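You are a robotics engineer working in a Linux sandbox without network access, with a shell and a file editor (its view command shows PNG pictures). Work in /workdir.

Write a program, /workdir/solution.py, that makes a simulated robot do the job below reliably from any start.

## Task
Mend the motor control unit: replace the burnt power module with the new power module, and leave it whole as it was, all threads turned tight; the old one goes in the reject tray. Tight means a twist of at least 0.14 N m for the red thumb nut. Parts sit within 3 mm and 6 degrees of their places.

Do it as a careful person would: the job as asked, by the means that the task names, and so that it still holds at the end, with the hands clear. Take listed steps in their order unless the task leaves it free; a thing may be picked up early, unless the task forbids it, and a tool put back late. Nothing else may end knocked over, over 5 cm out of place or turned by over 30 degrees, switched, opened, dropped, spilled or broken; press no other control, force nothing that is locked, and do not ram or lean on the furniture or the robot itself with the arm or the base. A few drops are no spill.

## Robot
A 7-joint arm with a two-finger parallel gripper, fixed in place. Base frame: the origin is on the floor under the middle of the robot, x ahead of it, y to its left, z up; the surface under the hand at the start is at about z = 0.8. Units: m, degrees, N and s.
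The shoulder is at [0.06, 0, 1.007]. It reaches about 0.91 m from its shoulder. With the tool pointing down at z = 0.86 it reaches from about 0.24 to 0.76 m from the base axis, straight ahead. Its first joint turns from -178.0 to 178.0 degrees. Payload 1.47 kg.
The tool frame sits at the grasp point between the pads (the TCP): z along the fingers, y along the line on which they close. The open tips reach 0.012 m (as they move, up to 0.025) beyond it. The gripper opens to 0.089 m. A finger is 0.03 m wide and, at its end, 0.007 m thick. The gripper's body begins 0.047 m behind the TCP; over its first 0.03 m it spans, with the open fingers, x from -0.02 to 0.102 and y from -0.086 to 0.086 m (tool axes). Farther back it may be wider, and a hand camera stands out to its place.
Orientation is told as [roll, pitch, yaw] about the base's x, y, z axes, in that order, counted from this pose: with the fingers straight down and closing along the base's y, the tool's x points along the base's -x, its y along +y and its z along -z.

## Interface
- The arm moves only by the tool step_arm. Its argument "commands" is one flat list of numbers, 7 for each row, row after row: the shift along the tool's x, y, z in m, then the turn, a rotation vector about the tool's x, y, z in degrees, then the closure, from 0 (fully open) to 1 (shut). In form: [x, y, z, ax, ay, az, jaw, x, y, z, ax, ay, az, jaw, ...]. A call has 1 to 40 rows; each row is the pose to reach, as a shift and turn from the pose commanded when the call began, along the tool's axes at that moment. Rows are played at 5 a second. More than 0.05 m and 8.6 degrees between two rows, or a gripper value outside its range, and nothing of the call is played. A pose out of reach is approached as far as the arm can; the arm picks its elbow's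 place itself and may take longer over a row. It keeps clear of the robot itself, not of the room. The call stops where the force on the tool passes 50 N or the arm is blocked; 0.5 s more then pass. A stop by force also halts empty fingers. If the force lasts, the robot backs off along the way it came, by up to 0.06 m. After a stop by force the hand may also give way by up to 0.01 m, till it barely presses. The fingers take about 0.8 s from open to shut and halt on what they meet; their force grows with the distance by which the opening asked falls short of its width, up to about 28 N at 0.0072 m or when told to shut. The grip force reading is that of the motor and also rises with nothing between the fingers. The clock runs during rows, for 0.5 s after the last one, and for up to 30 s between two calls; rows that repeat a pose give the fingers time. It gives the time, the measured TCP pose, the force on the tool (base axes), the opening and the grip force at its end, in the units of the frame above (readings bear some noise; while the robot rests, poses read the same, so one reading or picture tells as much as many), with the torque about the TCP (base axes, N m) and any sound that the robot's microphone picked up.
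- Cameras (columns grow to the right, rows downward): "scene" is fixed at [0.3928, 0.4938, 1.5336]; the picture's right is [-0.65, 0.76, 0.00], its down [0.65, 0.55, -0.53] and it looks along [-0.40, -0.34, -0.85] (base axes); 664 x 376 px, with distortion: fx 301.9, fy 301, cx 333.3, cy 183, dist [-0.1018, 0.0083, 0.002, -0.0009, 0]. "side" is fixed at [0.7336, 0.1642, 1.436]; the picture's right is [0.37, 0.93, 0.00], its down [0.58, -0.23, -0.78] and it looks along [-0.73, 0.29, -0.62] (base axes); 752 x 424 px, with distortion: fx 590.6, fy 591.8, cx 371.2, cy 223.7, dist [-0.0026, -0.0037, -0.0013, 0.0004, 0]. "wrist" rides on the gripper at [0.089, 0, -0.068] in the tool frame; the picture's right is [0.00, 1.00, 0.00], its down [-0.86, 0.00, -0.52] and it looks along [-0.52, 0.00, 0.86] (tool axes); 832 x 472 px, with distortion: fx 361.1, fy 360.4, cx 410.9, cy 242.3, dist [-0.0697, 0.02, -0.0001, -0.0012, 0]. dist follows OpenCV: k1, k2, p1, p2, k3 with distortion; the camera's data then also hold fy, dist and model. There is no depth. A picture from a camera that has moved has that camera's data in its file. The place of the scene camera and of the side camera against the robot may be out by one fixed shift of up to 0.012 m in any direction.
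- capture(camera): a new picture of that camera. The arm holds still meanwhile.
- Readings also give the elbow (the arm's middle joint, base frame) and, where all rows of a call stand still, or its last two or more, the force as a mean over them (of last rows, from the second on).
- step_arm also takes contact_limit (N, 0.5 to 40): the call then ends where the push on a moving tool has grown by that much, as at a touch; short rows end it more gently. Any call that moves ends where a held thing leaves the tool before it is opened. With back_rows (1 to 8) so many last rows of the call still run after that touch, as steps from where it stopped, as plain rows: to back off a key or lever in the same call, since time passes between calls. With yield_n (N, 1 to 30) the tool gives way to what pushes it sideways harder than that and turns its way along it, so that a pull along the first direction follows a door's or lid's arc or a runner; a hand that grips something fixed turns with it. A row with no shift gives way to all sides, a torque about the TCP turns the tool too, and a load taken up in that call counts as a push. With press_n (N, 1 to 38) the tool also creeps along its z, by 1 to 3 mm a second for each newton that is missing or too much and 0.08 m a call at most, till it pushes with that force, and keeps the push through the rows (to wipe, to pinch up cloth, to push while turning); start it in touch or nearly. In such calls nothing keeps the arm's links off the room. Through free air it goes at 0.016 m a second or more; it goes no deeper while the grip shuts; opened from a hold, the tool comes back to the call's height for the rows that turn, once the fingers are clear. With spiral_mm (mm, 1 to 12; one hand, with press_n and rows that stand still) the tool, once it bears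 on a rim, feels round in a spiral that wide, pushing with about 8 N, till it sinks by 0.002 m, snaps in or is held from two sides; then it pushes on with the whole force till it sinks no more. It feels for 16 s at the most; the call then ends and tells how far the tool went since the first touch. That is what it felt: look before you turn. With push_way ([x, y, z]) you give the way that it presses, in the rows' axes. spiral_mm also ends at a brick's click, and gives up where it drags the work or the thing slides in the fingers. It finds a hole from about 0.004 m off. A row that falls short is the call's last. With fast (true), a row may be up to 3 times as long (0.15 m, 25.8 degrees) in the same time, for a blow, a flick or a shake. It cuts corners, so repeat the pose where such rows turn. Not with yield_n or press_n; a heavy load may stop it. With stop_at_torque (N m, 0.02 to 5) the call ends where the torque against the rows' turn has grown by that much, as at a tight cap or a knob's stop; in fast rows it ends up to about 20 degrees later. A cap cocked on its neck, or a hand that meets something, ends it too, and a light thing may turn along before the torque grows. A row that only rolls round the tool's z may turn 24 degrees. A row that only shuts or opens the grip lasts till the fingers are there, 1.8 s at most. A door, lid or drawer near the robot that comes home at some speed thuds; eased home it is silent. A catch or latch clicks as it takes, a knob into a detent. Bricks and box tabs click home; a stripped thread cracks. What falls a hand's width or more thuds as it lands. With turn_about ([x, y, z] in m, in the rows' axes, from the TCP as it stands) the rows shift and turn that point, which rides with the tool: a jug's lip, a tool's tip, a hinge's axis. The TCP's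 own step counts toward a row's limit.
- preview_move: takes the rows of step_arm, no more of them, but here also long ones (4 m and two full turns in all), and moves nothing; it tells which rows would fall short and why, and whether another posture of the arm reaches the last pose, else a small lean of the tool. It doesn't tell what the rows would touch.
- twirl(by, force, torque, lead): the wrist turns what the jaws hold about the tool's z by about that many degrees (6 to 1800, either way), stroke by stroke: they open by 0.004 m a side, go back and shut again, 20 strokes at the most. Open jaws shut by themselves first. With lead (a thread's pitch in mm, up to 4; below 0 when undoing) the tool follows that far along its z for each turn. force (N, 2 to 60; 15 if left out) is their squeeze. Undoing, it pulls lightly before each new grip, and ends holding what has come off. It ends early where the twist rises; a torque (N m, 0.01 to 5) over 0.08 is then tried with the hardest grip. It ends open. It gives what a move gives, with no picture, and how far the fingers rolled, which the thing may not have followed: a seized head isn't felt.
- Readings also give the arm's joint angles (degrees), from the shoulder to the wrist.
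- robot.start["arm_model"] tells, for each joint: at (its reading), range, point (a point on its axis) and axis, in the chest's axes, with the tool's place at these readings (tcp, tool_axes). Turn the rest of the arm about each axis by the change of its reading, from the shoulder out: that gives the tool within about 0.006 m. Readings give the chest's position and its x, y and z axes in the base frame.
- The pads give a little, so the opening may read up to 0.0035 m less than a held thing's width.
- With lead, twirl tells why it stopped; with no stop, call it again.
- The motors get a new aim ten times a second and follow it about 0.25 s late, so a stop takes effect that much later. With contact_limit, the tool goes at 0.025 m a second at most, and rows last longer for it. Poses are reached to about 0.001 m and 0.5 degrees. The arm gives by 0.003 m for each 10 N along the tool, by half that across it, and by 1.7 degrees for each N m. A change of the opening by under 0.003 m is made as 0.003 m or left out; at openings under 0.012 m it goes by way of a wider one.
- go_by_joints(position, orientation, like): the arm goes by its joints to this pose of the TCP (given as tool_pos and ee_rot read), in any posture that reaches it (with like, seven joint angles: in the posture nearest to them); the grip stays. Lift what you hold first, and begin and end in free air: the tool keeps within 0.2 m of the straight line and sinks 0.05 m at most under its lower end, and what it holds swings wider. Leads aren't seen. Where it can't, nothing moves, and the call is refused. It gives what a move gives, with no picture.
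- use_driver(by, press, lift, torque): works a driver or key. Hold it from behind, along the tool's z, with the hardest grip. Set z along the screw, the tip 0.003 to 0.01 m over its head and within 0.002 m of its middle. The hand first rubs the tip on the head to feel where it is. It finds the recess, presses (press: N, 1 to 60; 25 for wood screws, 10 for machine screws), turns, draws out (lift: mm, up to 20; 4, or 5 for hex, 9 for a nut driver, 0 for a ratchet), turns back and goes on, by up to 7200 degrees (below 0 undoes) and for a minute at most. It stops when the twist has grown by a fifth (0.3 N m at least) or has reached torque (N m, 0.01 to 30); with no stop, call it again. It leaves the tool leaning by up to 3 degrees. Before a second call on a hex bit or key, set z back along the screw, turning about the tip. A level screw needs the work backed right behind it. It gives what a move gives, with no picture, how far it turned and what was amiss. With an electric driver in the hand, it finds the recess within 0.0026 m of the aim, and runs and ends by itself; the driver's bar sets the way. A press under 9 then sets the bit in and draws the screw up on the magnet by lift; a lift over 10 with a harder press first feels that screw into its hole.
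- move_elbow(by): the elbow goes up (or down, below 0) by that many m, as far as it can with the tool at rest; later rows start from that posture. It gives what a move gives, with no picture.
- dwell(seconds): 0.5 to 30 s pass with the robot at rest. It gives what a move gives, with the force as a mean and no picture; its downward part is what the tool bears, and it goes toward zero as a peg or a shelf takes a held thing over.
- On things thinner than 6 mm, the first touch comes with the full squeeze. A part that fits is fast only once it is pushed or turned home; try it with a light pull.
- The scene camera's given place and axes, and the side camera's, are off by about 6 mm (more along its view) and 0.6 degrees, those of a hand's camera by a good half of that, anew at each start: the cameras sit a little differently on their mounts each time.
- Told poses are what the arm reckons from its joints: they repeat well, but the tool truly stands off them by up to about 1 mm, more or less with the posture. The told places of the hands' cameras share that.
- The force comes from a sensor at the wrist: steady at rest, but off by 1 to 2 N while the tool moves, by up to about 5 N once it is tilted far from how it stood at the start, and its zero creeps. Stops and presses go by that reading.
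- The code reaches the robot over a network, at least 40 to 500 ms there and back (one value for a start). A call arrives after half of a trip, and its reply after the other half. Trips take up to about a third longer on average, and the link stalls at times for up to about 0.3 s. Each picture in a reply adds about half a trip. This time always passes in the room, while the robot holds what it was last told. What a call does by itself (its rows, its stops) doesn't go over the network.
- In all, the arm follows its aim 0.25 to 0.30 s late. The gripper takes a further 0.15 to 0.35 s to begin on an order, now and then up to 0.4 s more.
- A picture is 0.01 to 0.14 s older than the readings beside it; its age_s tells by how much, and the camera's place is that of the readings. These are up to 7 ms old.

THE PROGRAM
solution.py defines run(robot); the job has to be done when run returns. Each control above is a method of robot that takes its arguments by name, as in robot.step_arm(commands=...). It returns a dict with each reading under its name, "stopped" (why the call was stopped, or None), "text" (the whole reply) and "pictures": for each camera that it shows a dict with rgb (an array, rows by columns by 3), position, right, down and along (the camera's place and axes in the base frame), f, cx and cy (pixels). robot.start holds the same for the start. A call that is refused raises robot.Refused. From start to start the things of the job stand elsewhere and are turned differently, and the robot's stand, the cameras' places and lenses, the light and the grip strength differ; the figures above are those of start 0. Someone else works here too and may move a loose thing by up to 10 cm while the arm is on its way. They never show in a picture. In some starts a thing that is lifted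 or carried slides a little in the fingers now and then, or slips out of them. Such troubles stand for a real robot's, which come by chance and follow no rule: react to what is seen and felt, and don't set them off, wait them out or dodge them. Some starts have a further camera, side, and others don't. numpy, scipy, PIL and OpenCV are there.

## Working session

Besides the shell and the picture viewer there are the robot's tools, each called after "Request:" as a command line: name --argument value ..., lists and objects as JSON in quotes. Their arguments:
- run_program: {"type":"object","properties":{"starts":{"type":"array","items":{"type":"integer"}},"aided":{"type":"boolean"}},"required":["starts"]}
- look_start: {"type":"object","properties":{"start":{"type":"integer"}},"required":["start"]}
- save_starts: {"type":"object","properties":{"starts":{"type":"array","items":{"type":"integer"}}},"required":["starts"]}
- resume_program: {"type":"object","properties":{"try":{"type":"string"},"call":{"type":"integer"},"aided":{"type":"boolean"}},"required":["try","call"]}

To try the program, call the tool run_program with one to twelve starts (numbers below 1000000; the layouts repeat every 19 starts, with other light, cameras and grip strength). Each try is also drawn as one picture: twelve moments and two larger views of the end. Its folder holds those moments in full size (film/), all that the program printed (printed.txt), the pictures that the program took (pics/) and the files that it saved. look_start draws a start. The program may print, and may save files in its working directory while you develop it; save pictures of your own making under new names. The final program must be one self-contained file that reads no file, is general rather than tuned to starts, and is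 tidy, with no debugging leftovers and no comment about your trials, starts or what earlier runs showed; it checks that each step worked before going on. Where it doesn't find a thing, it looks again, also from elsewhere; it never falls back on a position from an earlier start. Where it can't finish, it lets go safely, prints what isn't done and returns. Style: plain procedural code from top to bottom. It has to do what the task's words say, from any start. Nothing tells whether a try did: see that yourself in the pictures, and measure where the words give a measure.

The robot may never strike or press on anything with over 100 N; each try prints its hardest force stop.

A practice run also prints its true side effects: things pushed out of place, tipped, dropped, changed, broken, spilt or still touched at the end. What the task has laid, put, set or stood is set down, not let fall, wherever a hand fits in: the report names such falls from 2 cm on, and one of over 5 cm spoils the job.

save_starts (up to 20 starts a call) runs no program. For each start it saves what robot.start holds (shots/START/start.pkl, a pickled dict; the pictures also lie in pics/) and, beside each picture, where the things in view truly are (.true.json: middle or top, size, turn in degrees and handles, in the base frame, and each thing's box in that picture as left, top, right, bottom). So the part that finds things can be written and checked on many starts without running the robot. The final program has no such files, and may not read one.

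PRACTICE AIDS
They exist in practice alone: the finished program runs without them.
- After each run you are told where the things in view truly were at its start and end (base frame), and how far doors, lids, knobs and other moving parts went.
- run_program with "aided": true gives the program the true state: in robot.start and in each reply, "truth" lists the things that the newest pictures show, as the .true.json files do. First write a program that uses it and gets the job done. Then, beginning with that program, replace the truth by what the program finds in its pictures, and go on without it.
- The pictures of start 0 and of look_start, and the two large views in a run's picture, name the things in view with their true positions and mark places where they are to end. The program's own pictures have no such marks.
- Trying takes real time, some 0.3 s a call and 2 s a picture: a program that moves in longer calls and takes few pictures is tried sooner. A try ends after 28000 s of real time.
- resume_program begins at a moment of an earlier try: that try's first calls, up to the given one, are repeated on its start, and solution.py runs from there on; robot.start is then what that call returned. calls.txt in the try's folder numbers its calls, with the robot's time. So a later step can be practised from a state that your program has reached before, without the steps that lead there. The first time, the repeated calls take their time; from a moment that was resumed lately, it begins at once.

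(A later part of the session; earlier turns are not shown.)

```bash
cd /workdir && cat src/5_find.py src/3_vision.py
```

```text
# ---------------------------------------------------------------- finding things

def look():
    """A view from the hand camera; what the hand holds counts as being in the way."""
    view = make_view(state['robot'].capture(camera='wrist')['pictures']['wrist'], state['reply']['gripper_width'])
    if state['held']:
        part, hold = state['held']['part'], state['held']['hold']
        corners = apply(hold, [[x, y, z] for x, y in part['outline'] for z in (-0.002, part['plane'])])
        view['load'] = [np.c_[corners.min(axis=0) - 0.001, corners.max(axis=0) + 0.001]]
    return view


def survey(azimuths):
    """Views from high up, with the hand leaning so that its camera looks straight down."""
    views = []
    for angle in azimuths:
        place = SHOULDER + 0.49 * heading(angle)
        with suppress(Unfinished):
            travel([*place[:2], BENCH + 0.33, yaw_at(place, 0), *31 * heading(angle - 90)[:2]], WIDE)
            views.append(look())
    return views


def distance_to(thing, points):
    """Level distance from the box around a thing, 0 inside it."""
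    local = (np.asarray(points)[..., :2] - thing['pose'][:2, 3]) @ thing['pose'][:2, :2]
    return np.linalg.norm(np.maximum(np.abs(local) - thing['part']['outline'].max(axis=0), 0), axis=-1)


def others(thing):
    return [other for other in things.values()
            if other is not thing and other is not state['held'] and other['pose'] is not None]


def floors(thing, place=None):
    """The heights at which the thing can stand, at one place or anywhere."""
    found = [BENCH]
    for other in others(thing):
        rest = RESTS.get((thing['part']['name'], other['part']['name']))
        if rest and (place is None or distance_to(other, place) == 0):
            found.append(other['pose'][2, 3] + rest)
    return sorted(set(np.round(found, 4)))


def patches(view, part, z):
    """The middles of the patches that have about the colour and size of the part."""
    camera, cell = view['camera'], 0.002
    grid = level_grid(camera[:3, 3] + camera[:3, 2] * (z - camera[2, 3]) / camera[2, 2], z + part['plane'], 320, cell)
    colours, seen = from_above(view, grid)
    mask = cv2.morphologyEx(cv2.inRange(colours, *part['tint']) * seen, cv2.MORPH_CLOSE, np.ones((7, 7)))
    _, _, stats, middles = cv2.connectedComponentsWithStats(mask)
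    sizes = stats[1:, cv2.CC_STAT_AREA] * cell ** 2 / cv2.contourArea(part['outline'].astype(np.float32))
    return [np.r_[grid[0, 0, :2] + cell * middle, z] for middle, size in zip(middles[1:], sizes) if 0.1 < size < 2.5]


def refine(views, part, pose, spread=None):
    """Fit a rough pose. The cover's slots look alike, so its fit also starts one slot to either side."""
    shifts = (0, -0.007, 0.007) if part is COVER else (0,)
    spread = standing(part) if spread is None else spread
    return max((fit(views, part, nudged(pose, [x, 0, 0, 0, 0, 0]), spread, (7, 4, 2)) for x in shifts),
               key=lambda result: result[1])


def guesses(views, thing, heights=None):
    """Rough poses of what looks like the thing anywhere in the views, the likeliest first."""
    part, found = thing['part'], []
    twins = [other for other in others(thing) if other['part'] is part]
    for view in views:
        for z in heights or floors(thing):
            for place in patches(view, part, z):
                if 0.2 < gap(place, SHOULDER) < 0.86 and (heights or z == floors(thing, place)[-1]):
                    score, pose = match(view, part, place, z, 0.4 * part['radius'] + 0.006)
                    if score > 0.45 and all(gap(pose[:3, 3], twin['pose'][:3, 3]) > 0.015 for twin in twins):
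                        found.append((score, pose))
    poses = []
    for _, pose in sorted(found, key=lambda guess: -guess[0]):
        if all(gap(pose[:3, 3], better[:3, 3]) > 0.03 for better in poses):
            poses.append(pose)
    return poses


def recognise(view, thing, pose):
    """The thing's measured pose if the view shows it close to the given one, else None."""
    part = thing['part']
    score, rough = match(view, part, pose[:3, 3], pose[2, 3], 0.014)
    if part['radius'] > 0.05:
        found, share = refine([view], part, pose)
        if share > 0.75:
            return found
    found, share = refine([view], part, rough)
    return found if score > 0.5 and share > 0.4 and score + share > 1.2 else None


def view_from_above(part, pose):
    travel(over(pose[:3, 3], max(pose[2, 3] + part['plane'] + part['radius'], carry_height())), WIDE)
    return look()


def landmark(thing):
    """What shows best where the thing is."""
    if not thing['on_unit']:
        return thing
    return things['cover'] if things['cover']['on_unit'] else things['unit']


def still_there(view, thing, slack=0.0):
    """Whether the view shows the thing about where it was. Shifts beyond the slack are noted."""
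    mark = landmark(thing)
    pose = recognise(view, mark, mark['pose'])
    if pose is not None and gap(pose[:3, 3], mark['pose'][:3, 3]) >= slack:
        place_thing(mark, pose)
    return pose is not None


def find_standing(thing):
    """Measure an upright thing from above. If it is not where it was, look round, then survey the bench."""
    last = thing['pose']
    for attempt in range(5):
        if attempt == 0:
            candidates = [last]
        elif attempt < 3:
            travel(over(last[:3, 3], BENCH + 0.22, 100 * (attempt - 1)), WIDE)
            candidates = [pose for pose in guesses([look()], thing) if gap(pose[:3, 3], last[:3, 3]) < 0.2]
        else:
            candidates = guesses(survey(azimuth(last[:3, 3]) + np.array([-30, 0, 30]) * (attempt - 2)), thing)
        for pose in candidates[:3]:
            pose = recognise(view_from_above(thing['part'], pose), thing, pose)
            if pose is not None:
                place_thing(thing, pose)
                return True
    return False


def views_round(place, z):
    """Views of a place from three sides."""
    views = []
    for wrist in np.copysign(110, state['reply']['joint angles'][6]) * np.array([1, 0, -1]):
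        travel(over(place, z, wrist), WIDE)
        views.append(look())
    return views


def best_places(thing, places, scores, count):
    """The best of the places that are within reach, apart from each other and not taken by another loose thing."""
    places = np.reshape(places, (-1, 3))
    scores = np.where((gap(places, SHOULDER) > 0.22) & (gap(places, SHOULDER) < 0.8), scores, -np.inf)
    for other in others(thing):
        if 'point' in other['part'] and thing['part'] is not COVER:
            scores[gap(places, other['pose'][:3, 3]) < 0.02] = -np.inf
    found = []
    while len(found) < count and np.isfinite(scores).any():
        found.append((scores.max(), places[scores.argmax()]))
        scores[gap(places, found[-1][1]) < 0.03] = -np.inf
    return found


def hiding_places(thing):
    """Where a fallen thing may lie: where it was last, round about there, and at any patch of its colour."""
    part, last = thing['part'], thing['pose'][:3, 3].copy()
    level = BENCH + part['plane'] + 0.018
    yield best_places(thing, last + (part['plane'] + 0.006) * UP, 0, 1)
    views, found = views_round(last, BENCH + 0.2), []
    areas = [(things[name]['pose'][:3, 3], 0.05, 1) for name in ('unit', 'tray')]
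    for middle, reach, count in [(last, 0.17, 4)] + [area for area in areas if gap(area[0], last) < 0.2]:
        places, likeness = matcher(views, part, np.r_[middle[:2], level], reach, 0.024, 9)
        found += best_places(thing, places, reduce(np.maximum, map(likeness, attitudes(part, 30))), count)
    yield best_places(thing, [place for _, place in found], [score for score, _ in found], 6)
    views = survey(azimuth(last) + np.array([-35, 0, 35]))
    places = np.reshape([place for view in views for place in patches(view, part, BENCH)], (-1, 3))
    yield best_places(thing, places + part['plane'] * UP, -gap(places, last), 6)


def find_fallen(thing):
    """Find a thing that may lie any way up. It counts as fallen until it is seen to stand upright."""
    part, best, pose = thing['part'], 0.0, None
    for places, enough in zip(hiding_places(thing), (0.65, 0.58, 0.52)):
        for _, place in places:
            if best < 0.7:
                best, pose = max((best, pose), match_any_way(views_round(place, BENCH + 0.13), part, place),
                                 key=lambda result: result[0])
        if best > enough:
            break
    else:
        return False
    thing.update(pose=pose, fallen=True)
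    if tilt_of(pose) < 12:
        z = min(floors(thing, pose[:3, 3]), key=lambda floor: abs(floor - pose[2, 3]))
        pose = upright(middle_of(part, pose), z if abs(z - pose[2, 3]) < 0.003 else pose[2, 3], yaw_of(pose))
        pose = recognise(view_from_above(part, pose), thing, pose)
        if pose is not None:
            thing.update(pose=pose, fallen=False)
    return True


def locate(thing):
    """Find a thing, or the unit that it is part of, wherever it now is."""
    thing = landmark(thing)
    if 'point' not in thing['part'] or thing['on_unit']:
        found = find_standing(thing)
    else:
        found = not thing['fallen'] and find_standing(thing) or find_fallen(thing)
    if not found:
        raise Unfinished('the %s is not to be seen' % thing['part']['name'])


def place_thing(thing, pose):
    """Note a thing's pose. What stands on it, or is fixed under it, has gone along."""
    last = thing['pose']
    if thing['part']['period'] == 180 and abs(wrap(yaw_of(pose) - yaw_of(last))) > 90:
        pose = nudged(pose, [0, 0, 0, 0, 0, 180])
    group = [thing]
    if thing['on_unit']:
        group = [other for other in things.values() if other['on_unit']]
    for member in group:
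        member['pose'] = pose @ np.linalg.inv(last) @ member['pose']


def map_bench(views, middle):
    """Note how much bare wood there is around each place of the bench."""
    grid = level_grid(middle, BENCH, 130, MAP_CELL)
    room = np.zeros(grid.shape[:2])
    for view in views:
        colours, seen = from_above(view, grid)
        wooden = seen & (cv2.inRange(colours, *WOODEN) > 0)
        if wooden.sum() > 500:
            wood = np.median(colours[wooden], axis=0)
            bare = wooden & (np.abs(colours - wood) < [0.17, 0.22, 0.8]).all(axis=2)
            bare = np.pad(cv2.medianBlur(bare.astype(np.uint8), 3)[1:-1, 1:-1], 1)
            room = np.maximum(room, cv2.distanceTransform(bare, cv2.DIST_L2, 5) * MAP_CELL)
    state['bench'] = grid, room


def free_spot(thing):
    """A bare place close by and off the bench's edge, with room for the thing and for the fingers."""
    grid, room = state['bench']
    radius = thing['part']['radius']
    top = cv2.fillConvexPoly(np.zeros(room.shape, np.uint8), cv2.convexHull(cv2.findNonZero(np.uint8(room > 0.025))), 1)
    inland = cv2.distanceTransform(top, cv2.DIST_L2, 5) * MAP_CELL
    for other in others(thing):
        tall = other['part']['top'] > 0.03 and thing['part'] is not COVER
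        room = np.minimum(room, distance_to(other, grid) - 0.02 * tall)
        if 'spot' in other:
            room = np.minimum(room, gap(grid, other['spot']) - other['part']['radius'] - 0.02)
    cost = gap(grid, thing.get('spot', state['aim'])) + 3 * np.maximum(0.09 - inland, 0)
    cost += 15 * np.maximum(radius + (0.045 if thing['fallen'] else 0.035) - room, 0)
    cost[(gap(grid, SHOULDER) < 0.28) | (gap(grid, SHOULDER) > 0.62) | (room < 0.85 * radius + 0.005)] = np.inf
    if np.isinf(cost.min()):
        raise Unfinished('there is no room for the %s' % thing['part']['name'])
    return grid[np.unravel_index(cost.argmin(), cost.shape)]


def forget_spot(spot, radius):
    """The bench is not as bare there as it looked."""
    grid, room = state['bench']
    room[gap(grid, spot) < radius + 0.03] = 0
# ---------------------------------------------------------------- pictures

def colours_of(rgb):
    logs = np.log(rgb + 8)
    return np.dstack([logs[..., 0] - logs[..., 1], logs[..., 1] - logs[..., 2], logs.mean(axis=2)])


def camera_of(picture):
    axes = Rotation.from_matrix(np.c_[picture['right'], picture['down'], picture['along']]).as_matrix()
    return make_pose(picture['position'], axes)


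def make_view(picture, opening=None):
    """A picture with its camera's pose and, for the hand camera, the tool's pose and the fingers in its way."""
    image = cv2.GaussianBlur(picture['rgb'].astype(np.float32), (0, 0), 0.8)
    view = dict(image=image, told=camera_of(picture), fingers=[], load=[],
                focal=np.array([picture['f'], picture.get('fy', picture['f'])]),
                centre=np.array([picture['cx'], picture['cy']]), dist=picture.get('dist', [0] * 5))
    view['camera'] = view['told']
    if opening is not None:
        view['tool'] = view['told'] @ np.linalg.inv(state['mount'])
        view['camera'] = nudged(view['told'], state['correction'])
        half, tip = opening / 2, np.interp(opening, [0.035, 0.065, 0.089], [0.0255, 0.022, 0.014])
        for side in (-1, 1):
            for inner, outer, front in ((0, 0.009, tip), (0.002, 0.016, tip - 0.017), (-0.002, 0.05, tip - 0.042)):
                span = sorted([side * (half + inner), side * (half + outer)])
                view['fingers'].append(np.array([[-0.016, 0.016], span, [-0.08, front]]))
    return view


def project(view, points, camera=None):
    local = apply(np.linalg.inv(view['camera'] if camera is None else camera), points)
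    depth = np.maximum(local[..., 2], 1e-3)
    x, y = np.clip(local[..., 0] / depth, -1.6, 1.6), np.clip(local[..., 1] / depth, -1.6, 1.6)
    k1, k2, p1, p2, k3 = view['dist']
    r2 = x * x + y * y
    gain = 1 + r2 * (k1 + r2 * (k2 + r2 * k3))
    return np.stack([x * gain + 2 * p1 * x * y + p2 * (r2 + 2 * x * x),
                     y * gain + p1 * (r2 + 2 * y * y) + 2 * p2 * x * y], -1) * view['focal'] + view['centre']


def blocked(points, eye, boxes):
    """Which points have one of the boxes between them and the eye."""
    hidden = np.zeros(points.shape[:-1], bool)
    for bounds in boxes:
        low, high = [(bounds[:, k] - points) / (eye - points + 1e-12) for k in (0, 1)]
        enter, leave = np.minimum(low, high).max(-1), np.maximum(low, high).min(-1)
        hidden |= (enter < leave) & (leave > 0) & (enter < 1)
    return hidden


def in_sight(view, points):
    pixels = project(view, points)
    rows, columns = view['image'].shape[:2]
    seen = ((pixels > 3) & (pixels < [columns - 4, rows - 4])).all(-1)
    if view['fingers']:
        to_tool = np.linalg.inv(view['tool'])
        seen &= ~blocked(apply(to_tool, points), apply(to_tool, view['camera'][:3, 3]), view['fingers'] + view['load'])
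    return seen


def sample(view, pixels):
    pixels = pixels.astype(np.float32)
    return cv2.remap(view['image'], pixels[..., 0], pixels[..., 1], cv2.INTER_LINEAR, borderMode=cv2.BORDER_REPLICATE)


def level_grid(middle, z, cells, cell):
    steps = np.arange(-cells, cells + 1) * cell
    xs, ys = np.meshgrid(middle[0] + steps, middle[1] + steps)
    return np.dstack([xs, ys, np.full_like(xs, z)])


def from_above(view, grid):
    """The picture's colours on a level grid, and which cells it shows."""
    return colours_of(sample(view, project(view, grid))), in_sight(view, grid)


def middle_of(part, pose):
    """The middle of the part's main face."""
    return apply(pose, [0, 0, part['plane']])


def draw(part, pose, eye, cells, cell, ground):
    """The part as the eye sees it, cast onto the level plane through its middle."""
    image = np.full((4 * cells + 2, 4 * cells + 2, 3), ground, np.float32)
    middle, own_eye = middle_of(part, pose), apply(np.linalg.inv(pose), eye) / MM

    def cast(outline, z):
        points = (outline @ pose[:3, :2].T + z * pose[:3, 2]) * MM + pose[:3, 3]
        points = eye + (points - eye) * (middle[2] - eye[2]) / (points[:, 2:] - eye[2])
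        return np.round((((points[:, :2] - middle[:2]) / cell + cells) * 2 + 0.5) * 16).astype(np.int32)

    def distance(prism):
        return abs(prism[1] - own_eye[2]), gap(prism[0].mean(axis=0), own_eye)

    for outline, bottom, top, top_colour, side_colour in sorted(part['prisms'], key=distance, reverse=True):
        lid = cast(outline, top)
        cv2.fillConvexPoly(image, cv2.convexHull(np.vstack([lid, cast(outline, bottom)])), side_colour, shift=4)
        if own_eye[2] > top:
            cv2.fillConvexPoly(image, lid, top_colour, shift=4)
    return cv2.resize(image, (2 * cells + 1, 2 * cells + 1), interpolation=cv2.INTER_AREA)


def soften(colours):
    return cv2.GaussianBlur(colours * WEIGHTS, (0, 0), 0.7)


def match(view, part, near, z, reach, yaws=None):
    """Best likeness (up to 1) and rough pose of the part standing at height z within reach of a place."""
    cell = part['radius'] / 36 if part['radius'] < 0.06 else 1.3 * MM
    cells = round((part['radius'] + 0.004) / cell)
    slack = int(np.ceil(reach / cell))
    grid = level_grid(near, z + part['plane'], cells + slack, cell)
    image, seen = from_above(view, grid)
    if seen.mean() < 0.2:
        return 0.0, upright(near, z, 0)
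    around = seen & (gap(grid, near) > part['radius'])
    ground = image[~seen] = np.median(image[around if around.any() else seen], axis=0)
    image = soften(image)

    def attempt(yaw):
        template = draw(part, upright(near, z, yaw), view['camera'][:3, 3], cells, cell, ground)
        scores = cv2.matchTemplate(image, soften(template), cv2.TM_CCOEFF_NORMED)
        _, score, _, (column, row) = cv2.minMaxLoc(scores)
        return score, yaw, column, row

    if yaws is None:
        yaws = np.arange(0, max(part['period'], 1), 6)
    best = max(map(attempt, yaws))
    if part['period']:
        best = max(map(attempt, best[1] + np.arange(-4.5, 5, 1.5)))
    score, yaw, column, row = best
    return score, upright(grid[row + cells, column + cells], z, yaw)


def grain(image):
    """Which way the edges of an image run, whatever their colour and nearly whatever their strength."""
    dx, dy = cv2.Sobel(image, -1, 1, 0), cv2.Sobel(image, -1, 0, 1)
    xx, yy, xy = (dx * dx).sum(axis=2), (dy * dy).sum(axis=2), (dx * dy).sum(axis=2)
    return np.dstack([xx - yy, 2 * xy]) / (xx + yy + 0.08)[..., None]


def attitudes(part, step):
    """Axes for all the ways in which the part may lie, about a step apart."""
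    if part is COVER:
        step *= 0.6
    return [turn(tilt * heading(side)) @ turn(yaw * UP)
            for tilt in np.arange(0, 45 if part is COVER else 181, step)
            for side in np.linspace(0, 360, int(360 * heading(tilt)[1] / step) + 1, endpoint=False)
            for yaw in np.arange(0, max(part['period'], 1), step)]


def matcher(views, part, middle, reach, depth, fineness):
    """Places round a middle, and a function of the part's axes: its likeness at each of them, in all views at once."""
    cell = part['radius'] / fineness
    cells, slack = round(1.3 * fineness), int((reach + depth) / cell) + 1
    grid = level_grid(middle, middle[2], cells + slack, cell)
    heights = middle[2] + np.linspace(-depth, depth, 11)
    places = np.vstack([level_grid(middle, z, int(reach / cell), cell).reshape(-1, 3) for z in heights])
    around = (gap(grid, middle) > part['radius']) & (gap(grid, middle) < max(reach, 1.4 * part['radius']))
    ring = cv2.getStructuringElement(cv2.MORPH_ELLIPSE, (2 * round(fineness / 8) + 1,) * 2)
    sights, witnesses = [], np.maximum(sum(in_sight(view, places) for view in views), 2)
    for view in views:
        eye = view['camera'][:3, 3]
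        image, seen = from_above(view, grid)
        ground = image[~seen] = np.median(image[seen & around if (seen & around).any() else around], axis=0)
        cast = eye + (places - eye) * (middle[2] - eye[2]) / (places[:, 2:] - eye[2])
        columns, rows = np.clip(np.round((cast[:, :2] - middle[:2]) / cell) + slack, 0, 2 * slack).astype(int).T
        sights.append((eye, ground, soften(image), grain(soften(image)), rows * (2 * slack + 1) + columns,
                       in_sight(view, places) / witnesses / 2))

    def likeness(axes):
        pose, total = make_pose(middle - part['plane'] * axes[:, 2], axes), 0
        for eye, ground, image, lines, index, weight in sights:
            template, alone = [soften(draw(part, pose, eye, cells, cell, colour)) for colour in (ground, ODD)]
            outline = grain(alone)
            mask = cv2.dilate(np.float32(np.abs(alone - ODD * WEIGHTS).sum(axis=2) > 0.4), ring)
            scores = cv2.matchTemplate(image, template, cv2.TM_CCOEFF_NORMED, mask=mask)
            scores[~(np.abs(scores) <= 1)] = 0
            scores += cv2.matchTemplate(lines, outline / np.sum(outline ** 2), cv2.TM_CCORR)
            total += scores.ravel()[index] * weight
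        return total

    return places, likeness


def match_any_way(views, part, middle):
    """Best likeness (up to 1) and pose of the part lying any way up close to a place."""
    def attempt(axes):
        scores = likeness(axes)
        return scores.max(), places[scores.argmax()], axes

    def improve(axes, steps):
        best = attempt(axes)
        for step in steps:
            for way in np.vstack([np.eye(3), -np.eye(3)]):
                best = max(best, attempt(best[2] @ turn(step * way)), key=lambda result: result[0])
        return best

    tries = attitudes(part, 22.5)
    for reach, fineness, steps, keep in ((0.02, 12, (), 30), (0.02, 14, (11, 6), 5), (0.008, 26, (5, 5, 2.5), 1)):
        places, likeness = matcher(views, part, middle, reach * (2 if part is COVER else 1), reach, fineness)
        results = sorted((improve(axes, steps) for axes in tries), key=lambda result: -result[0])
        tries = [axes for _, _, axes in results[:keep]]
        score, place, axes = results[0]
        middle = place if steps else middle
    return score, make_pose(place - part['plane'] * axes[:, 2], axes)


def steepest_drop(profiles, steps, reach):
    """Where each profile falls fastest, near its middle by preference, and by how much."""
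    drop, steps = profiles[:, :-4] - profiles[:, 4:], steps[3:-3]
    peaks = (drop[:, 1:-1] >= drop[:, :-2]) & (drop[:, 1:-1] > drop[:, 2:]) & (drop[:, 1:-1] > 0)
    best = np.argmax(peaks * drop[:, 1:-1] * np.exp(-0.5 * (steps / reach) ** 2), axis=1)
    index = np.arange(len(profiles))
    before, peak, after = [drop[index, best + k] for k in range(3)]
    shift = steps[best] + 0.25 * (before - after) / np.minimum(before - 2 * peak + after, -1e-6)
    return shift * peaks[index, best], peak * peaks[index, best]


def find_edges(view, part, pose, reach):
    """Where the part's edges truly lie, within reach (pixels) of where the pose puts them.

    Gives the part's points, their pixels, the edge normals and the number of points in sight.
    """
    table = part['edges']
    eye = apply(np.linalg.inv(pose), view['camera'][:3, 3])
    table = table[(np.sum((eye - table[:, :3]) * table[:, 6:9], axis=1) >= 0)
                  & ~blocked(table[:, :3], eye, part['blockers']) & in_sight(view, apply(pose, table[:, :3]))]
    if len(table) == 0:
        return np.zeros((0, 3)), np.zeros((0, 2)), np.zeros((0, 2)), 0
    pixels = project(view, apply(pose, table[:, :3]))
    along = project(view, apply(pose, table[:, :3] + 1e-4 * table[:, 3:6])) - pixels
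    along /= np.linalg.norm(along, axis=1, keepdims=True) + 1e-9
    outward = along[:, ::-1] * [-1, 1]

    def across(middles, steps):
        line = middles[:, None] + steps[:, None] * outward[:, None]
        return sum(sample(view, line + k * along[:, None]) for k in (-1, 0, 1)) / 3

    steps = np.arange(-reach - 2, reach + 2.1, 0.5)
    profile = colours_of(across(pixels, steps))
    usual = np.median(profile[:, :3] - profile[:, -3:], axis=(0, 1)) * WEIGHTS
    contrast = np.where(table[:, 9:].any(axis=1, keepdims=True), table[:, 9:],
                        usual * WEIGHTS / (np.linalg.norm(usual) + 1e-6))
    shift, drop = steepest_drop(np.einsum('nsc,nc->ns', profile, contrast), steps, reach)
    pixels += shift[:, None] * outward
    # Log colours pull an edge toward its darker side, so its exact place is taken from the plain ones.
    steps = np.arange(-3.5, 3.6, 0.5)
    profile = across(pixels, steps)
    shift, _ = steepest_drop(np.einsum('nsc,nc->ns', profile, profile[:, 3] - profile[:, -4]), steps, 2)
    pixels += shift[:, None] * outward
    return table[drop > 0.08, :3], pixels[drop > 0.08], outward[drop > 0.08], len(table)


def misses(view, found, pose, camera=None):
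    points, pixels, normals, _ = found
    return np.sum((project(view, apply(pose, points), camera) - pixels) * normals, axis=1)


def fit(views, part, pose, spread, reaches=(5, 3, 2)):
    """Fit the part's edges to the pictures. spread is the doubt in each shift (m) and turn (degrees).

    Gives the pose and the share of the edge points in sight that lie on an edge of the picture.
    """
    spread = np.array(spread, float)
    free = np.flatnonzero(spread)
    values, share = np.zeros(len(free)), 0.0

    def moved(scaled):
        change = np.zeros(6)
        change[free] = scaled * spread[free]
        return nudged(pose, change)

    def errors(scaled):
        return np.concatenate([misses(v, f, moved(scaled)) for v, f in zip(views, found)] + [0.5 * scaled])

    for reach in reaches:
        found = [find_edges(view, part, moved(values), reach) for view in views]
        if sum(len(f[0]) for f in found) < 6:
            return pose, 0.0
        result = least_squares(errors, values, loss='cauchy', f_scale=reach / 4, max_nfev=15)
        values = result.x
        share = np.sum(np.abs(result.fun[:-len(free)]) < 1.2) / sum(f[3] for f in found)
    return moved(values), share


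def standing(part, doubt=0.004):
    """The spread of a part that stands flat at a known height."""
    return [doubt, doubt, 0, 0, 0, 3 if part['period'] else 0]


def calibrate(views, poses):
    """Find how the hand camera truly sits on its mount, from several views of the cover."""
    found = [find_edges(view, COVER, pose, 2) for view, pose in zip(views, poses)]
    first = upright(poses[0][:3, 3], BENCH + 0.026, yaw_of(poses[0]))
    spread = np.array([0.004] * 3 + [0.4] * 3 + [0.01, 0.01, 2])

    def unpack(scaled):
        values = scaled * spread
        return values[:6], nudged(first, [values[6], values[7], 0, 0, 0, values[8]])

    def errors(scaled):
        correction, cover = unpack(scaled)
        return np.concatenate([misses(v, f, cover, nudged(v['told'], correction)) for v, f in zip(views, found)]
                              + [3 * scaled])

    result = least_squares(errors, np.zeros(9), loss='soft_l1', f_scale=2)
    return (*unpack(result.x), np.median(np.abs(result.fun)))
```

```bash
cd /workdir && cat src/7_job.py; cat src/9_dev.py; cat x/s1.py x/stress_body.py; cat res.sh sl.sh mk.sh
```

```text
# ---------------------------------------------------------------- the steps of the job
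# Each step tells whether it has worked. If not, it leaves the hand empty and is begun again.

def add_thing(name, part, pose, on_unit=False):
    things[name] = dict(part=part, pose=pose, on_unit=on_unit, fallen=False)
    return things[name]


def calibrate_on_cover(pose):
    """Measure the cover from four sides, and with it the hand camera's mount. Gives the cover's pose or None."""
    views, poses = [], []
    for z, wrist in ((0.18, 0), (0.1, 0), (0.1, -90), (0.1, 90)):
        travel(over(pose[:3, 3], BENCH + z, wrist), WIDE)
        views.append(look())
        rough = [match(views[-1], COVER, pose[:3, 3], pose[2, 3] + error, 0.025, [yaw_of(pose)] if poses else None)[1]
                 for error in (0, -0.008, 0.008)]
        pose, share = max((refine(views[-1:], COVER, start, [0.004, 0.004, 0.006, 0.5, 0.5, 2]) for start in rough),
                          key=lambda result: result[1])
        if share < 0.7:
            return None
        poses.append(pose)
    correction, pose, miss = calibrate(views, poses)
    if miss > 1:
        return None
    state['correction'] = correction
    return pose


def find_everything(_):
    things.clear()
    cover = add_thing('cover', COVER, None)
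    views = [make_view(picture) for picture in state['robot'].start['pictures'].values()]
    seen = [match(view, COVER, place, BENCH + 0.026, 0.03) for view in views for place in patches(view, COVER, BENCH + 0.026)
            if 0.2 < gap(place, SHOULDER) < 0.8]
    middle = azimuth(max(seen, key=lambda guess: guess[0])[1][:3, 3] if seen else state['aim'])
    unit = add_thing('unit', UNIT, None)
    views, found = [], {}
    for spread in ([28, 0, -28], [-56, 56], [84, -84], [14, -14]):
        views += survey(np.clip(middle + np.array(spread), -150, 150))
        for name, part, z in (('cover', COVER, BENCH + 0.026), ('module', MODULE, BENCH), ('tray', TRAY, BENCH)):
            found[name] = guesses(views, dict(part=part), [z])
        if all(found.values()):
            break
    else:
        raise Unfinished('not to be seen: ' + ', '.join(name for name in found if not found[name]))
    cover['pose'] = calibrate_on_cover(found['cover'][0])
    if cover['pose'] is None:
        return False
    unit['pose'] = nudged(cover['pose'], [0, 0, -0.026, 0, 0, 0])
    cover['on_unit'] = unit['on_unit'] = True
    for name, side in (('first nut', -1), ('second nut', 1)):
        add_thing(name, NUT, upright(hole(side), BENCH + 0.052, 0), True)['side'] = side
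    add_thing('new module', MODULE, found['module'][0])
    add_thing('tray', TRAY, found['tray'][0])
    map_bench(views, unit['pose'][:3, 3])
    cover['spot'] = unit['pose'][:3, 3]
    cover['spot'] = free_spot(cover)
    return True


def regrip(wrist):
    """Open the fingers a little, turn them to an angle and shut them again. Tells whether they have the nut."""
    if play([(state['aim'], NUT['opening'])] + roll_rows(wrist, NUT['opening']), stop_at_torque=0.2):
        state['no_twist'] = state['reply']['wrist_torque'][2]
        set_jaws(0)
    return abs(state['reply']['gripper_width'] - NUT['width']) < 0.003


def screw(nut, wrist, **options):
    """Turn the gripped nut along its thread until the last joint is at an angle. Tells whether it went all the way."""
    z, seat = state['aim'][2], hole(nut['side'])[2]
    arrived = play(roll_rows(wrist, 0, PITCH if wrist < 0 or nut['pose'][2, 3] > seat else 0), **options)
    nut['pose'][2, 3] += state['aim'][2] - z
    return arrived


def unscrew(nut):
    """Turn the nut stroke by stroke until a light pull takes it along."""
    state['held'] = None
    while nut['pose'][2, 3] < BENCH + STUD_TOP + 0.004:
        screw(nut, -STROKE)
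        if comes_free():
            state['held'] = nut
            return True
        if not regrip(STROKE):
            break
    else:
        nut['pose'][2, 3] = hole(nut['side'])[2] + 0.002
    let_go(nut)
    return False


def take_off_nut(nut):
    take_hold(nut, wrist=STROKE if nut['on_unit'] else 0)
    if nut['on_unit'] and not unscrew(nut):
        return False
    lift()
    put_aside()
    return True


def take_off_cover(cover):
    first = cover['on_unit']
    take_hold(cover)
    if first and not comes_free():
        raise Unfinished('the cover does not lift')
    lift()
    put_aside()
    return True


def find_socket(unit):
    """With the cover off it shows which way round the unit stands."""
    view = view_from_above(UNIT, unit['pose'])
    yaw = yaw_of(unit['pose'])
    _, rough = match(view, UNIT, unit['pose'][:3, 3], BENCH, 0.01, [yaw, yaw + 180])
    pose, share = refine([view], UNIT, rough)
    if share < 0.7:
        locate(unit)
        return False
    unit['pose'], unit['cover_turn'] = pose, 180 * round(wrap(yaw_of(pose) - yaw) / 180)
    add_thing('burnt module', BURNT, socket(), True)
    return True


def socket():
    return things['unit']['pose'] @ make_pose(SOCKET)


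def unplug():
    """Pull in small steps until the held module has left its socket."""
    start, before = height(), push()
    for _ in range(20):
        move_z(state['aim'][2] + 0.0015, rest=1)
        if height() > start + 0.006 and push() > before - 2:
            return
        if height() > start + 0.012:
            break
    move_z(start, step=0.002)
    raise Unfinished('the burnt module does not come out')


def reject_burnt_module(burnt):
    tray = things['tray']
    locate(tray)
    take_hold(burnt)
    if gap(burnt['pose'][:3, 3], socket()[:3, 3]) < 0.004:
        unplug()
    lift()
    floor = apply(tray['pose'], [0, 0, 0.002])
    aim = carry_over(floor)
    if not still_there(look(), tray):
        put_aside()
        return False
    z = touch_down(aim[2])
    if z is None or z > aim[2] + 0.011:
        put_aside()
        return False
    release(floor[2])
    locate(burnt)
    x, y, _ = np.abs(apply(np.linalg.inv(tray['pose']), burnt['pose'][:3, 3]))
    return x < 0.035 and y < 0.02 and not burnt['fallen']


def plug_in_new_module(module):
    unit = things['unit']
    locate(unit)
    take_hold(module, socket())
    leaned = np.linalg.norm(state['aim'][4:]) > 1.5
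    lift()
    aim = aim_for(socket())
    if leaned or abs(wrist_at(aim, aim[3])) > 145:
        put_aside(yaw_of(socket()))
        return False
    travel(at_height(aim, carry_height()))
    view = look()
    if slide(view) > 0.002 or not still_there(view, unit):
        put_aside(yaw_of(socket()))
        return False
    aim = aim_for(socket())
    settle(at_height(aim, aim[2] + 0.013))
    z = touch_down(aim[2] + 0.002, force=2)
    snapped = False
    if z is not None and z < aim[2] + 0.01:
        snapped = press(25, yield_n=2) if z < aim[2] + 0.004 else press(25, 15, spiral_mm=4)
        if not snapped and height() < aim[2] + 0.004:
            snapped = press(38, yield_n=2)
        ease_off()
    if z is None or height() > aim[2] + 0.003 or not snapped and comes_free():
        lift()
        put_aside(yaw_of(socket()))
        return False
    release(socket()[2, 3])
    module['on_unit'] = True
    return True


def cover_seat():
    unit = things['unit']
    return nudged(unit['pose'], [0, 0, 0.026, 0, 0, unit['cover_turn']])


def put_on_cover(cover):
    unit = things['unit']
    locate(unit)
    take_hold(cover, cover_seat())
    lift()
    aim = at_height(aim_for(cover_seat()), carry_height())
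    sideways = heading(aim[3] + 90)
    travel(aim + [*0.14 * sideways * np.sign(sideways @ (state['aim'] - aim)[:3]), 0, 0, 0])
    if not still_there(look(), unit, 0.003):
        put_aside(yaw_of(cover_seat()))
        return False
    travel(at_height(aim_for(cover_seat()), carry_height()))
    if slide(look()) > 0.008:
        put_aside(yaw_of(cover_seat()))
        return False
    aim = aim_for(cover_seat())
    settle(at_height(aim, aim[2] + 0.014))
    z = touch_down(aim[2], force=2)
    if z is not None and aim[2] + 0.003 < height():
        press(6, 10)
    if z is not None and aim[2] + 0.003 < height():
        press(9, 15, spiral_mm=4)
    ease_off()
    if z is None or abs(height() - aim[2]) > 0.003:
        lift()
        put_aside(yaw_of(cover_seat()))
        return False
    release(cover_seat()[2, 3])
    locate(cover)
    cover['on_unit'] = np.linalg.norm(cover['pose'][:3, 3] - cover_seat()[:3, 3]) < 0.006 and not cover['fallen']
    return cover['on_unit']


def measure_stud(nut):
    """The foot of the nut's stud, seen from two sides. None if the unit has moved or the nut has slid."""
    views = []
    for wrist in (30, -STROKE):
        travel(over(hole(nut['side']), BENCH + 0.111, wrist))
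        views.append(look())
        if not still_there(views[-1], things['cover']):
            return None
    if slide(views[-1]) > 0.002:
        return None
    stud = upright(hole(nut['side']), BENCH + 0.052, 0)
    pose, share = fit(views, STUD, stud, standing(STUD, 0.0015), (4, 3, 2))
    return (pose if share > 0.6 and gap(pose[:3, 3], stud[:3, 3]) < 0.0025 else stud)[:3, 3]


def start_thread(nut, stud):
    """Set the nut on the stud's end and turn it about that, lightly pressed, until a pull shows that it has caught."""
    yaw = yaw_of(tool_at(over(stud, CLEAR, -STROKE)) @ nut['hold'])
    aim = aim_for(upright(stud, BENCH + STUD_TOP - 0.001, yaw))
    settle(at_height(aim, aim[2] + 0.006))
    z = touch_down(aim[2], below=0.004, step=0.001)
    if z is None or z > aim[2] + 0.004:
        return False
    start = state['aim']
    centre = apply(tool_at(start), nut['hold'][:3, 3])
    way = []
    for angle in np.linspace(0, -2 * STROKE, 33)[1:]:
        place = centre + turn(angle * UP) @ (start[:3] - centre) + UP * (PITCH * angle / 360 - 0.0007)
        way.append((np.r_[place, start[3] + angle, 0, 0], 0))
    play(way, stop_at_torque=0.12)
    if comes_free():
        return False
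    state['held'] = None
    nut.update(on_unit=True, pose=upright(stud, BENCH + STUD_TOP - 0.0015, 0))
    set_jaws(NUT['opening'])
    move(np.r_[stud[:2], nut['pose'][2, 3] + NUT['point'][2], state['aim'][3], 0, 0])
    return True


def twist():
    """The torque against tightening, counted from the reading with open fingers."""
    return state['reply']['wrist_torque'][2] - state['no_twist']


def feel_twist():
    """Turn the gripped nut on in small steps. Gives the twist that it has borne in at least three of them."""
    twists = []
    while len(twists) < 5 or len(twists) < 14 and np.median(twists[-5:]) < 1.25 * TIGHT:
        move(state['aim'] - [0, 0, 0, 4, 0, 0])
        twists.append(twist())
    return sorted(twists)[-3]


def tighten(nut):
    """Run the nut down to its seat and turn it tight. Gives the twist reached."""
    for _ in range(14):
        if not regrip(-STROKE):
            break
        arrived = screw(nut, STROKE, stop_at_torque=0.15)
        if (not arrived or twist() > 0.5 * TIGHT) and regrip(0):
            reached = feel_twist()
            if reached > 1.1 * TIGHT:
                return reached
    return 0.0


def put_on_nut(nut):
    take_hold(nut, wrist=-STROKE if nut['on_unit'] else 0)
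    if not nut['on_unit']:
        lift()
        stud = measure_stud(nut)
        if stud is None or not start_thread(nut, stud):
            put_aside()
            locate(things['cover'])
            return False
    state['held'] = None
    reached = tighten(nut)
    let_go(nut)
    if reached and nut['pose'][2, 3] > hole(nut['side'])[2] + 0.002:
        take_off_nut(nut)
        return False
    return reached > TIGHT


# ---------------------------------------------------------------- the job

STEPS = [('find the unit, the new module and the reject tray', find_everything, None),
         ('take off the first thumb nut', take_off_nut, 'first nut'),
         ('take off the second thumb nut', take_off_nut, 'second nut'),
         ('take off the cover', take_off_cover, 'cover'),
         ('find the socket', find_socket, 'unit'),
         ('put the burnt module in the reject tray', reject_burnt_module, 'burnt module'),
         ('plug in the new module', plug_in_new_module, 'new module'),
         ('put the cover back', put_on_cover, 'cover'),
         ('screw on the first thumb nut', put_on_nut, 'first nut'),
         ('screw on the second thumb nut', put_on_nut, 'second nut')]


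def note_slip():
    """The thing has fallen somewhere under the hand."""
    thing, state['held'] = state['held'], None
    pose = tool_now() @ thing['hold']
    thing['on_unit'] = False
    thing['pose'] = upright(pose[:3, 3], floors(thing, pose[:3, 3])[-1], yaw_of(pose))
    rise(carry_height())


def work_at(step, thing):
    for _ in range(7):
        try:
            if step(thing):
                return
        except Slipped:
            note_slip()
        except Stuck:
            let_go(state['held'])
        if thing and 'point' in thing['part'] and not thing['on_unit']:
            thing['fallen'] = True
    raise Unfinished('it did not work in several tries')


def clear_hands():
    """Set down what is still held, unless it is fast, and take the hand away."""
    try:
        if state['held'] and not state['held']['on_unit']:
            (lay_down if state['held']['fallen'] else put_aside)()
    except Unfinished:
        touch_down(BENCH + state['held']['hold'][2, 3] + 0.07, below=0.075)
    except Slipped:
        pass
    state['held'] = None
    set_jaws(max(state['opening'], min(state['reply']['gripper_width'] + 0.014, WIDE)))
    rise(BENCH + 0.115, step=0.02)
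    travel(over(state['aim'], BENCH + 0.22))


def run(robot):
    state.clear()
    state.update(robot=robot, reply=robot.start, held=None, opening=WIDE, correction=np.zeros(6))
    state.update(aim=reading(), mount=np.linalg.inv(tool_now()) @ camera_of(robot.start['pictures']['wrist']))
    for index, (_, step, name) in enumerate(STEPS):
        try:
            work_at(step, things.get(name))
        except (Unfinished, robot.Refused) as trouble:
            print('Stopped: %s. Not done: %s.' % (trouble, '; '.join(words for words, _, _ in STEPS[index:])))
            break
    else:
        print('The unit is mended and closed.')
    clear_hands()


# ---- development logging (not part of the final file)
import pickle, time, inspect, traceback
LOG = open('log.txt', 'w', buffering=1)
def log(*a): print(*a, file=LOG)
STD = ('clock','tool_pos','ee_rot','contact_force','wrist_torque','gripper_width','grasp_force','joint angles','elbow','chest position','chest axes',"joints allow a turn about the tool's z of",'mean force','stops so far','truth')
DEV = dict(n=0, truth=None)
def caller():
    names = [f.function for f in inspect.stack(0) if f.function not in ('caller','call','play','move','<genexpr>','<listcomp>','wrapped','look','move_z')]
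    return '<'.join(names[:2])
def p3(p): return '(%.1f %.1f %.1f)' % tuple(np.array(p[:3]) * 1e3)
TRUE = {'cover':'control unit cover','unit':'motor control unit','new module':'power module','burnt module':'burnt power module','nut':'red thumb nut','reject tray':'reject tray'}
def err(part, pose):
    if pose is None: return 'None'
    o = '%s y%.1f t%.1f' % (p3(pose[:3, 3]), yaw_of(pose), tilt_of(pose))
    ts = [t for t in DEV['truth'] or [] if t['name'] == TRUE.get(part['name']) and 'centre' in t]
    if ts:
        t = min(ts, key=lambda t: gap(t['centre'], pose[:3, 3]))
        c = apply(pose, [0, 0, part['top'] / 2])
        o += ' ERR%s y%.0f tt%s' % (p3(c - t['centre']), wrap(yaw_of(pose) - t['yaw'], part['period'] or 1), t.get('tilt'))
    return o
class Spy:
    def __init__(self, robot): self.robot = robot; self.start = robot.start; self.Refused = robot.Refused
    def __getattr__(self, name):
        def call(**kw):
            r = getattr(self.robot, name)(**kw); DEV['n'] += 1; who = caller()
            if r.get('truth'): DEV['truth'] = r['truth']
            if name == 'capture':
                log(f"[{DEV['n']}] PIC {who}")
                pickle.dump(dict(pic=r['pictures']['wrist'], r={k: v for k, v in {**state['reply'], **r}.items() if k != 'pictures'}, truth=r.get('truth'),
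                                 corr=state.get('correction'), mount=state['mount'], things={k: {a: b for a, b in t.items() if a != 'part'} for k, t in things.items()}),
                            open(f"p{DEV['n']:03d}.pkl", 'wb'))
                return r
            ex = [l.split(';')[0][:90].replace('the force on the tool changed by as much as was asked', 'TOUCH') for l in r['text'].split('\n') if l and l.split(':')[0] not in STD and not l.startswith('the hardest')]
            j = r['joint angles']
            log(f"[{DEV['n']}]", who, r['clock'], p3(r['tool_pos']), 'r', *r['ee_rot'], 'F', *r['contact_force'], 'Tz', r['wrist_torque'][2], 'w', r['gripper_width'], *(['g', r['grasp_force']] if who.startswith('set_jaws<take') else []), 'j7', j[6], *ex)
            return r
        return call
def spy(name, tell):
    inner = globals()[name]
    def wrapped(*a, **k):
        r = inner(*a, **k); log('  *', name, tell(r, *a, **k)); return r
    globals()[name] = wrapped
_match, _fit = match, fit
def match(*a, **k):
    r = _match(*a, **k); DEV['score'] = r[0]; return r
def fit(*a, **k):
    r = _fit(*a, **k); DEV.setdefault('shares', []).append(round(float(r[1]), 2)); return r
def shares(): return DEV.pop('shares', [])
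spy('recognise', lambda r, v, t, p: '%s sc%.2f %s %s' % (t['part']['name'], DEV['score'], shares(), err(t['part'], r)))
spy('guesses', lambda r, v, t, h=None: '%s %s' % (t['part']['name'], [p3(p[:3, 3]) for p in r[:4]]))
spy('calibrate', lambda r, *a: '%s %s med %.2f %s %s' % (p3(r[0]), np.round(r[0][3:], 2), r[2], err(COVER, r[1]), shares()))
spy('note_hold', lambda r, t, a: '%s %s %s %s' % (t['part']['name'], p3(t['hold'][:3, 3]), shares(), err(t['part'], tool_now() @ t['hold'])))
spy('slide', lambda r, v: '%.1f %s %s %s' % (r * 1e3, p3(state['held']['hold'][:3, 3]), shares(), err(state['held']['part'], v['tool'] @ state['held']['hold'])))
spy('free_spot', lambda r, t: '%s %s' % (t['part']['name'], p3(r)))
spy('match_any_way', lambda r, v, p, m: 'EXAM %s at %s sc%.2f %s' % (p['name'], p3(m), r[0], err(p, r[1])))
spy('best_places', lambda r, t, *a: [(round(float(s), 2), p3(p)) for s, p in r])
spy('stand_up', lambda r, t, k: 'EVENT stand_up %s' % r)
spy('measure_stud', lambda r, n: 'None' if r is None else '%s hole%s %s' % (p3(r), p3(r - hole(n['side'])), shares()))
spy('touch_down', lambda r, e, **k: 'None' if r is None else '%+.1f' % ((r - e) * 1e3))
spy('comes_free', lambda r: r)
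spy('note_slip', lambda r: 'EVENT')
spy('tighten', lambda r, n: '%s z%.1f' % (r, n['pose'][2, 3] * 1e3))
spy('unscrew', lambda r, n: '%s z%.1f' % (r, n['pose'][2, 3] * 1e3))
_work_at, _run = work_at, run
def work_at(step, thing):
    def logged(t):
        log('== STEP', step.__name__, 'at call', DEV['n'])
        pickle.dump(dict(state={k: v for k, v in state.items() if k not in ('robot', 'reply', 'held')}, things={k: dict(t, part=t['part']['name']) for k, t in things.items()}), open(f"s{DEV['n']:03d}.pkl", 'wb'))
        try: r = step(t)
        except Stuck: log('== EVENT stuck'); raise
        if not r: log('== EVENT again', step.__name__)
        return r
    try: _work_at(logged, thing)
    except Unfinished as e:
        log('== EVENT failed', e); raise
    except Exception as e:
        log('== EVENT failed', traceback.format_exc()[-900:]); raise
def run(robot):
    t0 = time.process_time()
    _run(Spy(robot)); log('cpu', time.process_time() - t0)
SEED, LEAN = 11, 12
PLAN = [('new module', 'unit', [-10, 5]), ('new module', None, None), ('new module', 'unit', [20, 45]), ('new module', 'unit', [-20, -15]), ('new module', None, None),
        ('burnt module', 'unit', [-8, 0]), ('burnt module', 'unit', [0, 40]), ('burnt module', 'tray', [0, 0]), ('burnt module', None, None), ('burnt module', 'unit', [15, 10])]
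def run(robot):
    restore(robot)
    rng = np.random.default_rng(SEED)
    lost = set()
    last = None
    for name, ref, off in PLAN:
        if name in lost: continue
        thing = things[name]
        try:
            if last is not None and last is not thing and state['held']:
                put_aside()
            if not state['held']:
                take_hold(thing); lift()
            last = thing
            place = apply(things[ref]['pose'], np.r_[off, 0] * MM) if ref else free_spot(thing)
            carry_over(np.r_[place[:2], BENCH])
            move(state['aim'] + [0, 0, 0.004, 0, *rng.uniform(-LEAN, LEAN, 2)], rest=1)
            state['held'] = None; set_jaws(thing['part']['opening']); state['held'] = thing
            note_slip(); thing['fallen'] = True
            log('== CASE', name, ref, p3(place), 'next call', DEV['n'] + 1)
            locate(things['unit'])
            for _ in range(4):
                try:
                    take_hold(thing); lift(); break
                except Stuck:
                    log('== EVENT stuck'); let_go(thing); thing['fallen'] = True
                except Slipped:
                    note_slip(); thing['fallen'] = True
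            log('== DONE', name, bool(state['held']), state['held'] and slide(look()))
        except Unfinished as e:
            log('== LOST', name, e); lost.add(name)
            if state['held']: break
    clear_hands()
def run(robot):
    restore(robot)
    rng = np.random.default_rng(SEED)
    lost = set()
    last = None
    for name, ref, off in PLAN:
        if name in lost: continue
        thing = things[name]
        try:
            if last is not None and last is not thing and state['held']:
                put_aside()
            if not state['held']:
                take_hold(thing); lift()
            last = thing
            place = apply(things[ref]['pose'], np.r_[off, 0] * MM) if ref else free_spot(thing)
            carry_over(np.r_[place[:2], BENCH])
            move(state['aim'] + [0, 0, 0.004, 0, *rng.uniform(-LEAN, LEAN, 2)], rest=1)
            state['held'] = None; set_jaws(thing['part']['opening']); state['held'] = thing
            note_slip(); thing['fallen'] = True
            log('== CASE', name, ref, p3(place), 'next call', DEV['n'] + 1)
            locate(things['unit'])
            for _ in range(4):
                try:
                    take_hold(thing); lift(); break
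                except Stuck:
                    log('== EVENT stuck'); let_go(thing); thing['fallen'] = True
                except Slipped:
                    note_slip(); thing['fallen'] = True
            log('== DONE', name, bool(state['held']), state['held'] and slide(look()))
        except Unfinished as e:
            log('== LOST', name, e); lost.add(name)
            if state['held']: break
    clear_hands()
# usage: res.sh RUN STATECALL extra.py
cd /workdir; bash mk.sh >/dev/null
python3 - "$@" <<'PY'
import sys,pickle,zlib,base64
run,call,extra=sys.argv[1:4]
d=pickle.load(open(f'runs/{run}/s{int(call):03d}.pkl','rb'))
if 'bench' in d['state']:
    g,r=d['state']['bench']; d['state']['bench']=(g[130,130],(r*1000).round().astype('uint8'))
blob=base64.b64encode(zlib.compress(pickle.dumps(d))).decode()
open('solution.py','a').write(f'''
import zlib, base64
def restore(robot):
    d = pickle.loads(zlib.decompress(base64.b64decode("{blob}")))
    parts = {{p['name']: p for p in (COVER, UNIT, MODULE, BURNT, NUT, TRAY)}}
    state.update(d['state']); things.update({{k: dict(dict(fallen=False), **dict(t, part=parts[t['part']])) for k, t in d['things'].items()}})
    m, r = state['bench']; state['bench'] = level_grid(m, BENCH, 130, 0.004), r / 1000
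    state['robot'] = Spy(robot); state['held'] = None
    state['reply'] = state['robot'].dwell(seconds=0.5)
    if np.linalg.norm(reading()[:3] - state['aim'][:3]) > 0.002: state['aim'] = reading()
def steps(a, b=10):
    for _, step, name in STEPS[a:b]: work_at(step, things.get(name))
'''+open(extra).read())
PY
r=$(ls -d runs/$1* | tail -1); echo $r; grep -E "== (CASE|DONE|LOST|EVENT)|EXAM|EVENT stand_up|touch_down [+N-]|set_jaws<stand_up|stand_up<.*TOUCH|recognise.*None|force passed|heard" $r/log.txt | sed -e 's/  \* match_any_way //; s/ at ([-0-9. ]*)//; s/ r [-0-9. ]* F.* w / w /' | cut -c1-150
cd /workdir; cat src/[1-8]_*.py > solution.py; [ "$1" = final ] || cat src/9_dev.py >> solution.py; python3 -c "import ast;ast.parse(open('solution.py').read())"; python3 -m pyflakes solution.py 2>/dev/null; wc -l solution.py
```

```bash
cd /workdir && ls runs | tail -12; r=$(ls -d runs/034* | tail -1); grep -n "PIC view_from_above" $r/log.txt | head -8; cat t13.py | head -50; ls $r/pics | head -5
```

```text
028_start100
028_start101
028_start102
028_start103
028_start104
028_start105
029_start7
030_start21
031_start30
032_start33
033_start7
034_start30
3:[3] PIC view_from_above<find_standing
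22:[17] PIC view_from_above<find_standing
127:[99] PIC view_from_above<find_fallen
153:[117] PIC view_from_above<find_standing
229:[177] PIC view_from_above<find_fallen
251:[192] PIC view_from_above<find_standing
671:[529] PIC view_from_above<find_standing
690:[543] PIC view_from_above<find_standing
import sys,re
from tv import *
def crops(run,ids,name,half=0.05,size=280):
    out=[]
    for i in ids:
        v=L(f'runs/{run}/p{i:03d}.pkl'); ts=tr(v,name)
        c=np.array([416,236.]);h=110
        if ts:
            t=min(ts,key=lambda t:gap(t['centre'],v['tool'][:3,3])); c=project(v,np.array(t['centre'])); h=half*361/np.linalg.norm(v['camera'][:3,3]-t['centre'])
        k=size/(2*h); M=np.array([[k,0,-(c[0]-h)*k],[0,k,-(c[1]-h)*k]])
        out.append(cv2.warpAffine(v['rgb'][:,:,::-1].copy(),M,(size,size),flags=cv2.INTER_CUBIC))
    return out
if __name__=='__main__':
    ims=crops('029_start7',[9,11,13],'power module')+crops('030_start21',[52,54,56],'burnt power module')+crops('030_start21',[78,80,82],'power module')+crops('030_start21',[105,107,109],'red thumb nut',0.03)
    sheet(ims,6,270)
1000_wrist.json
1000_wrist.png
1002_wrist.json
1002_wrist.png
1005_wrist.json
```

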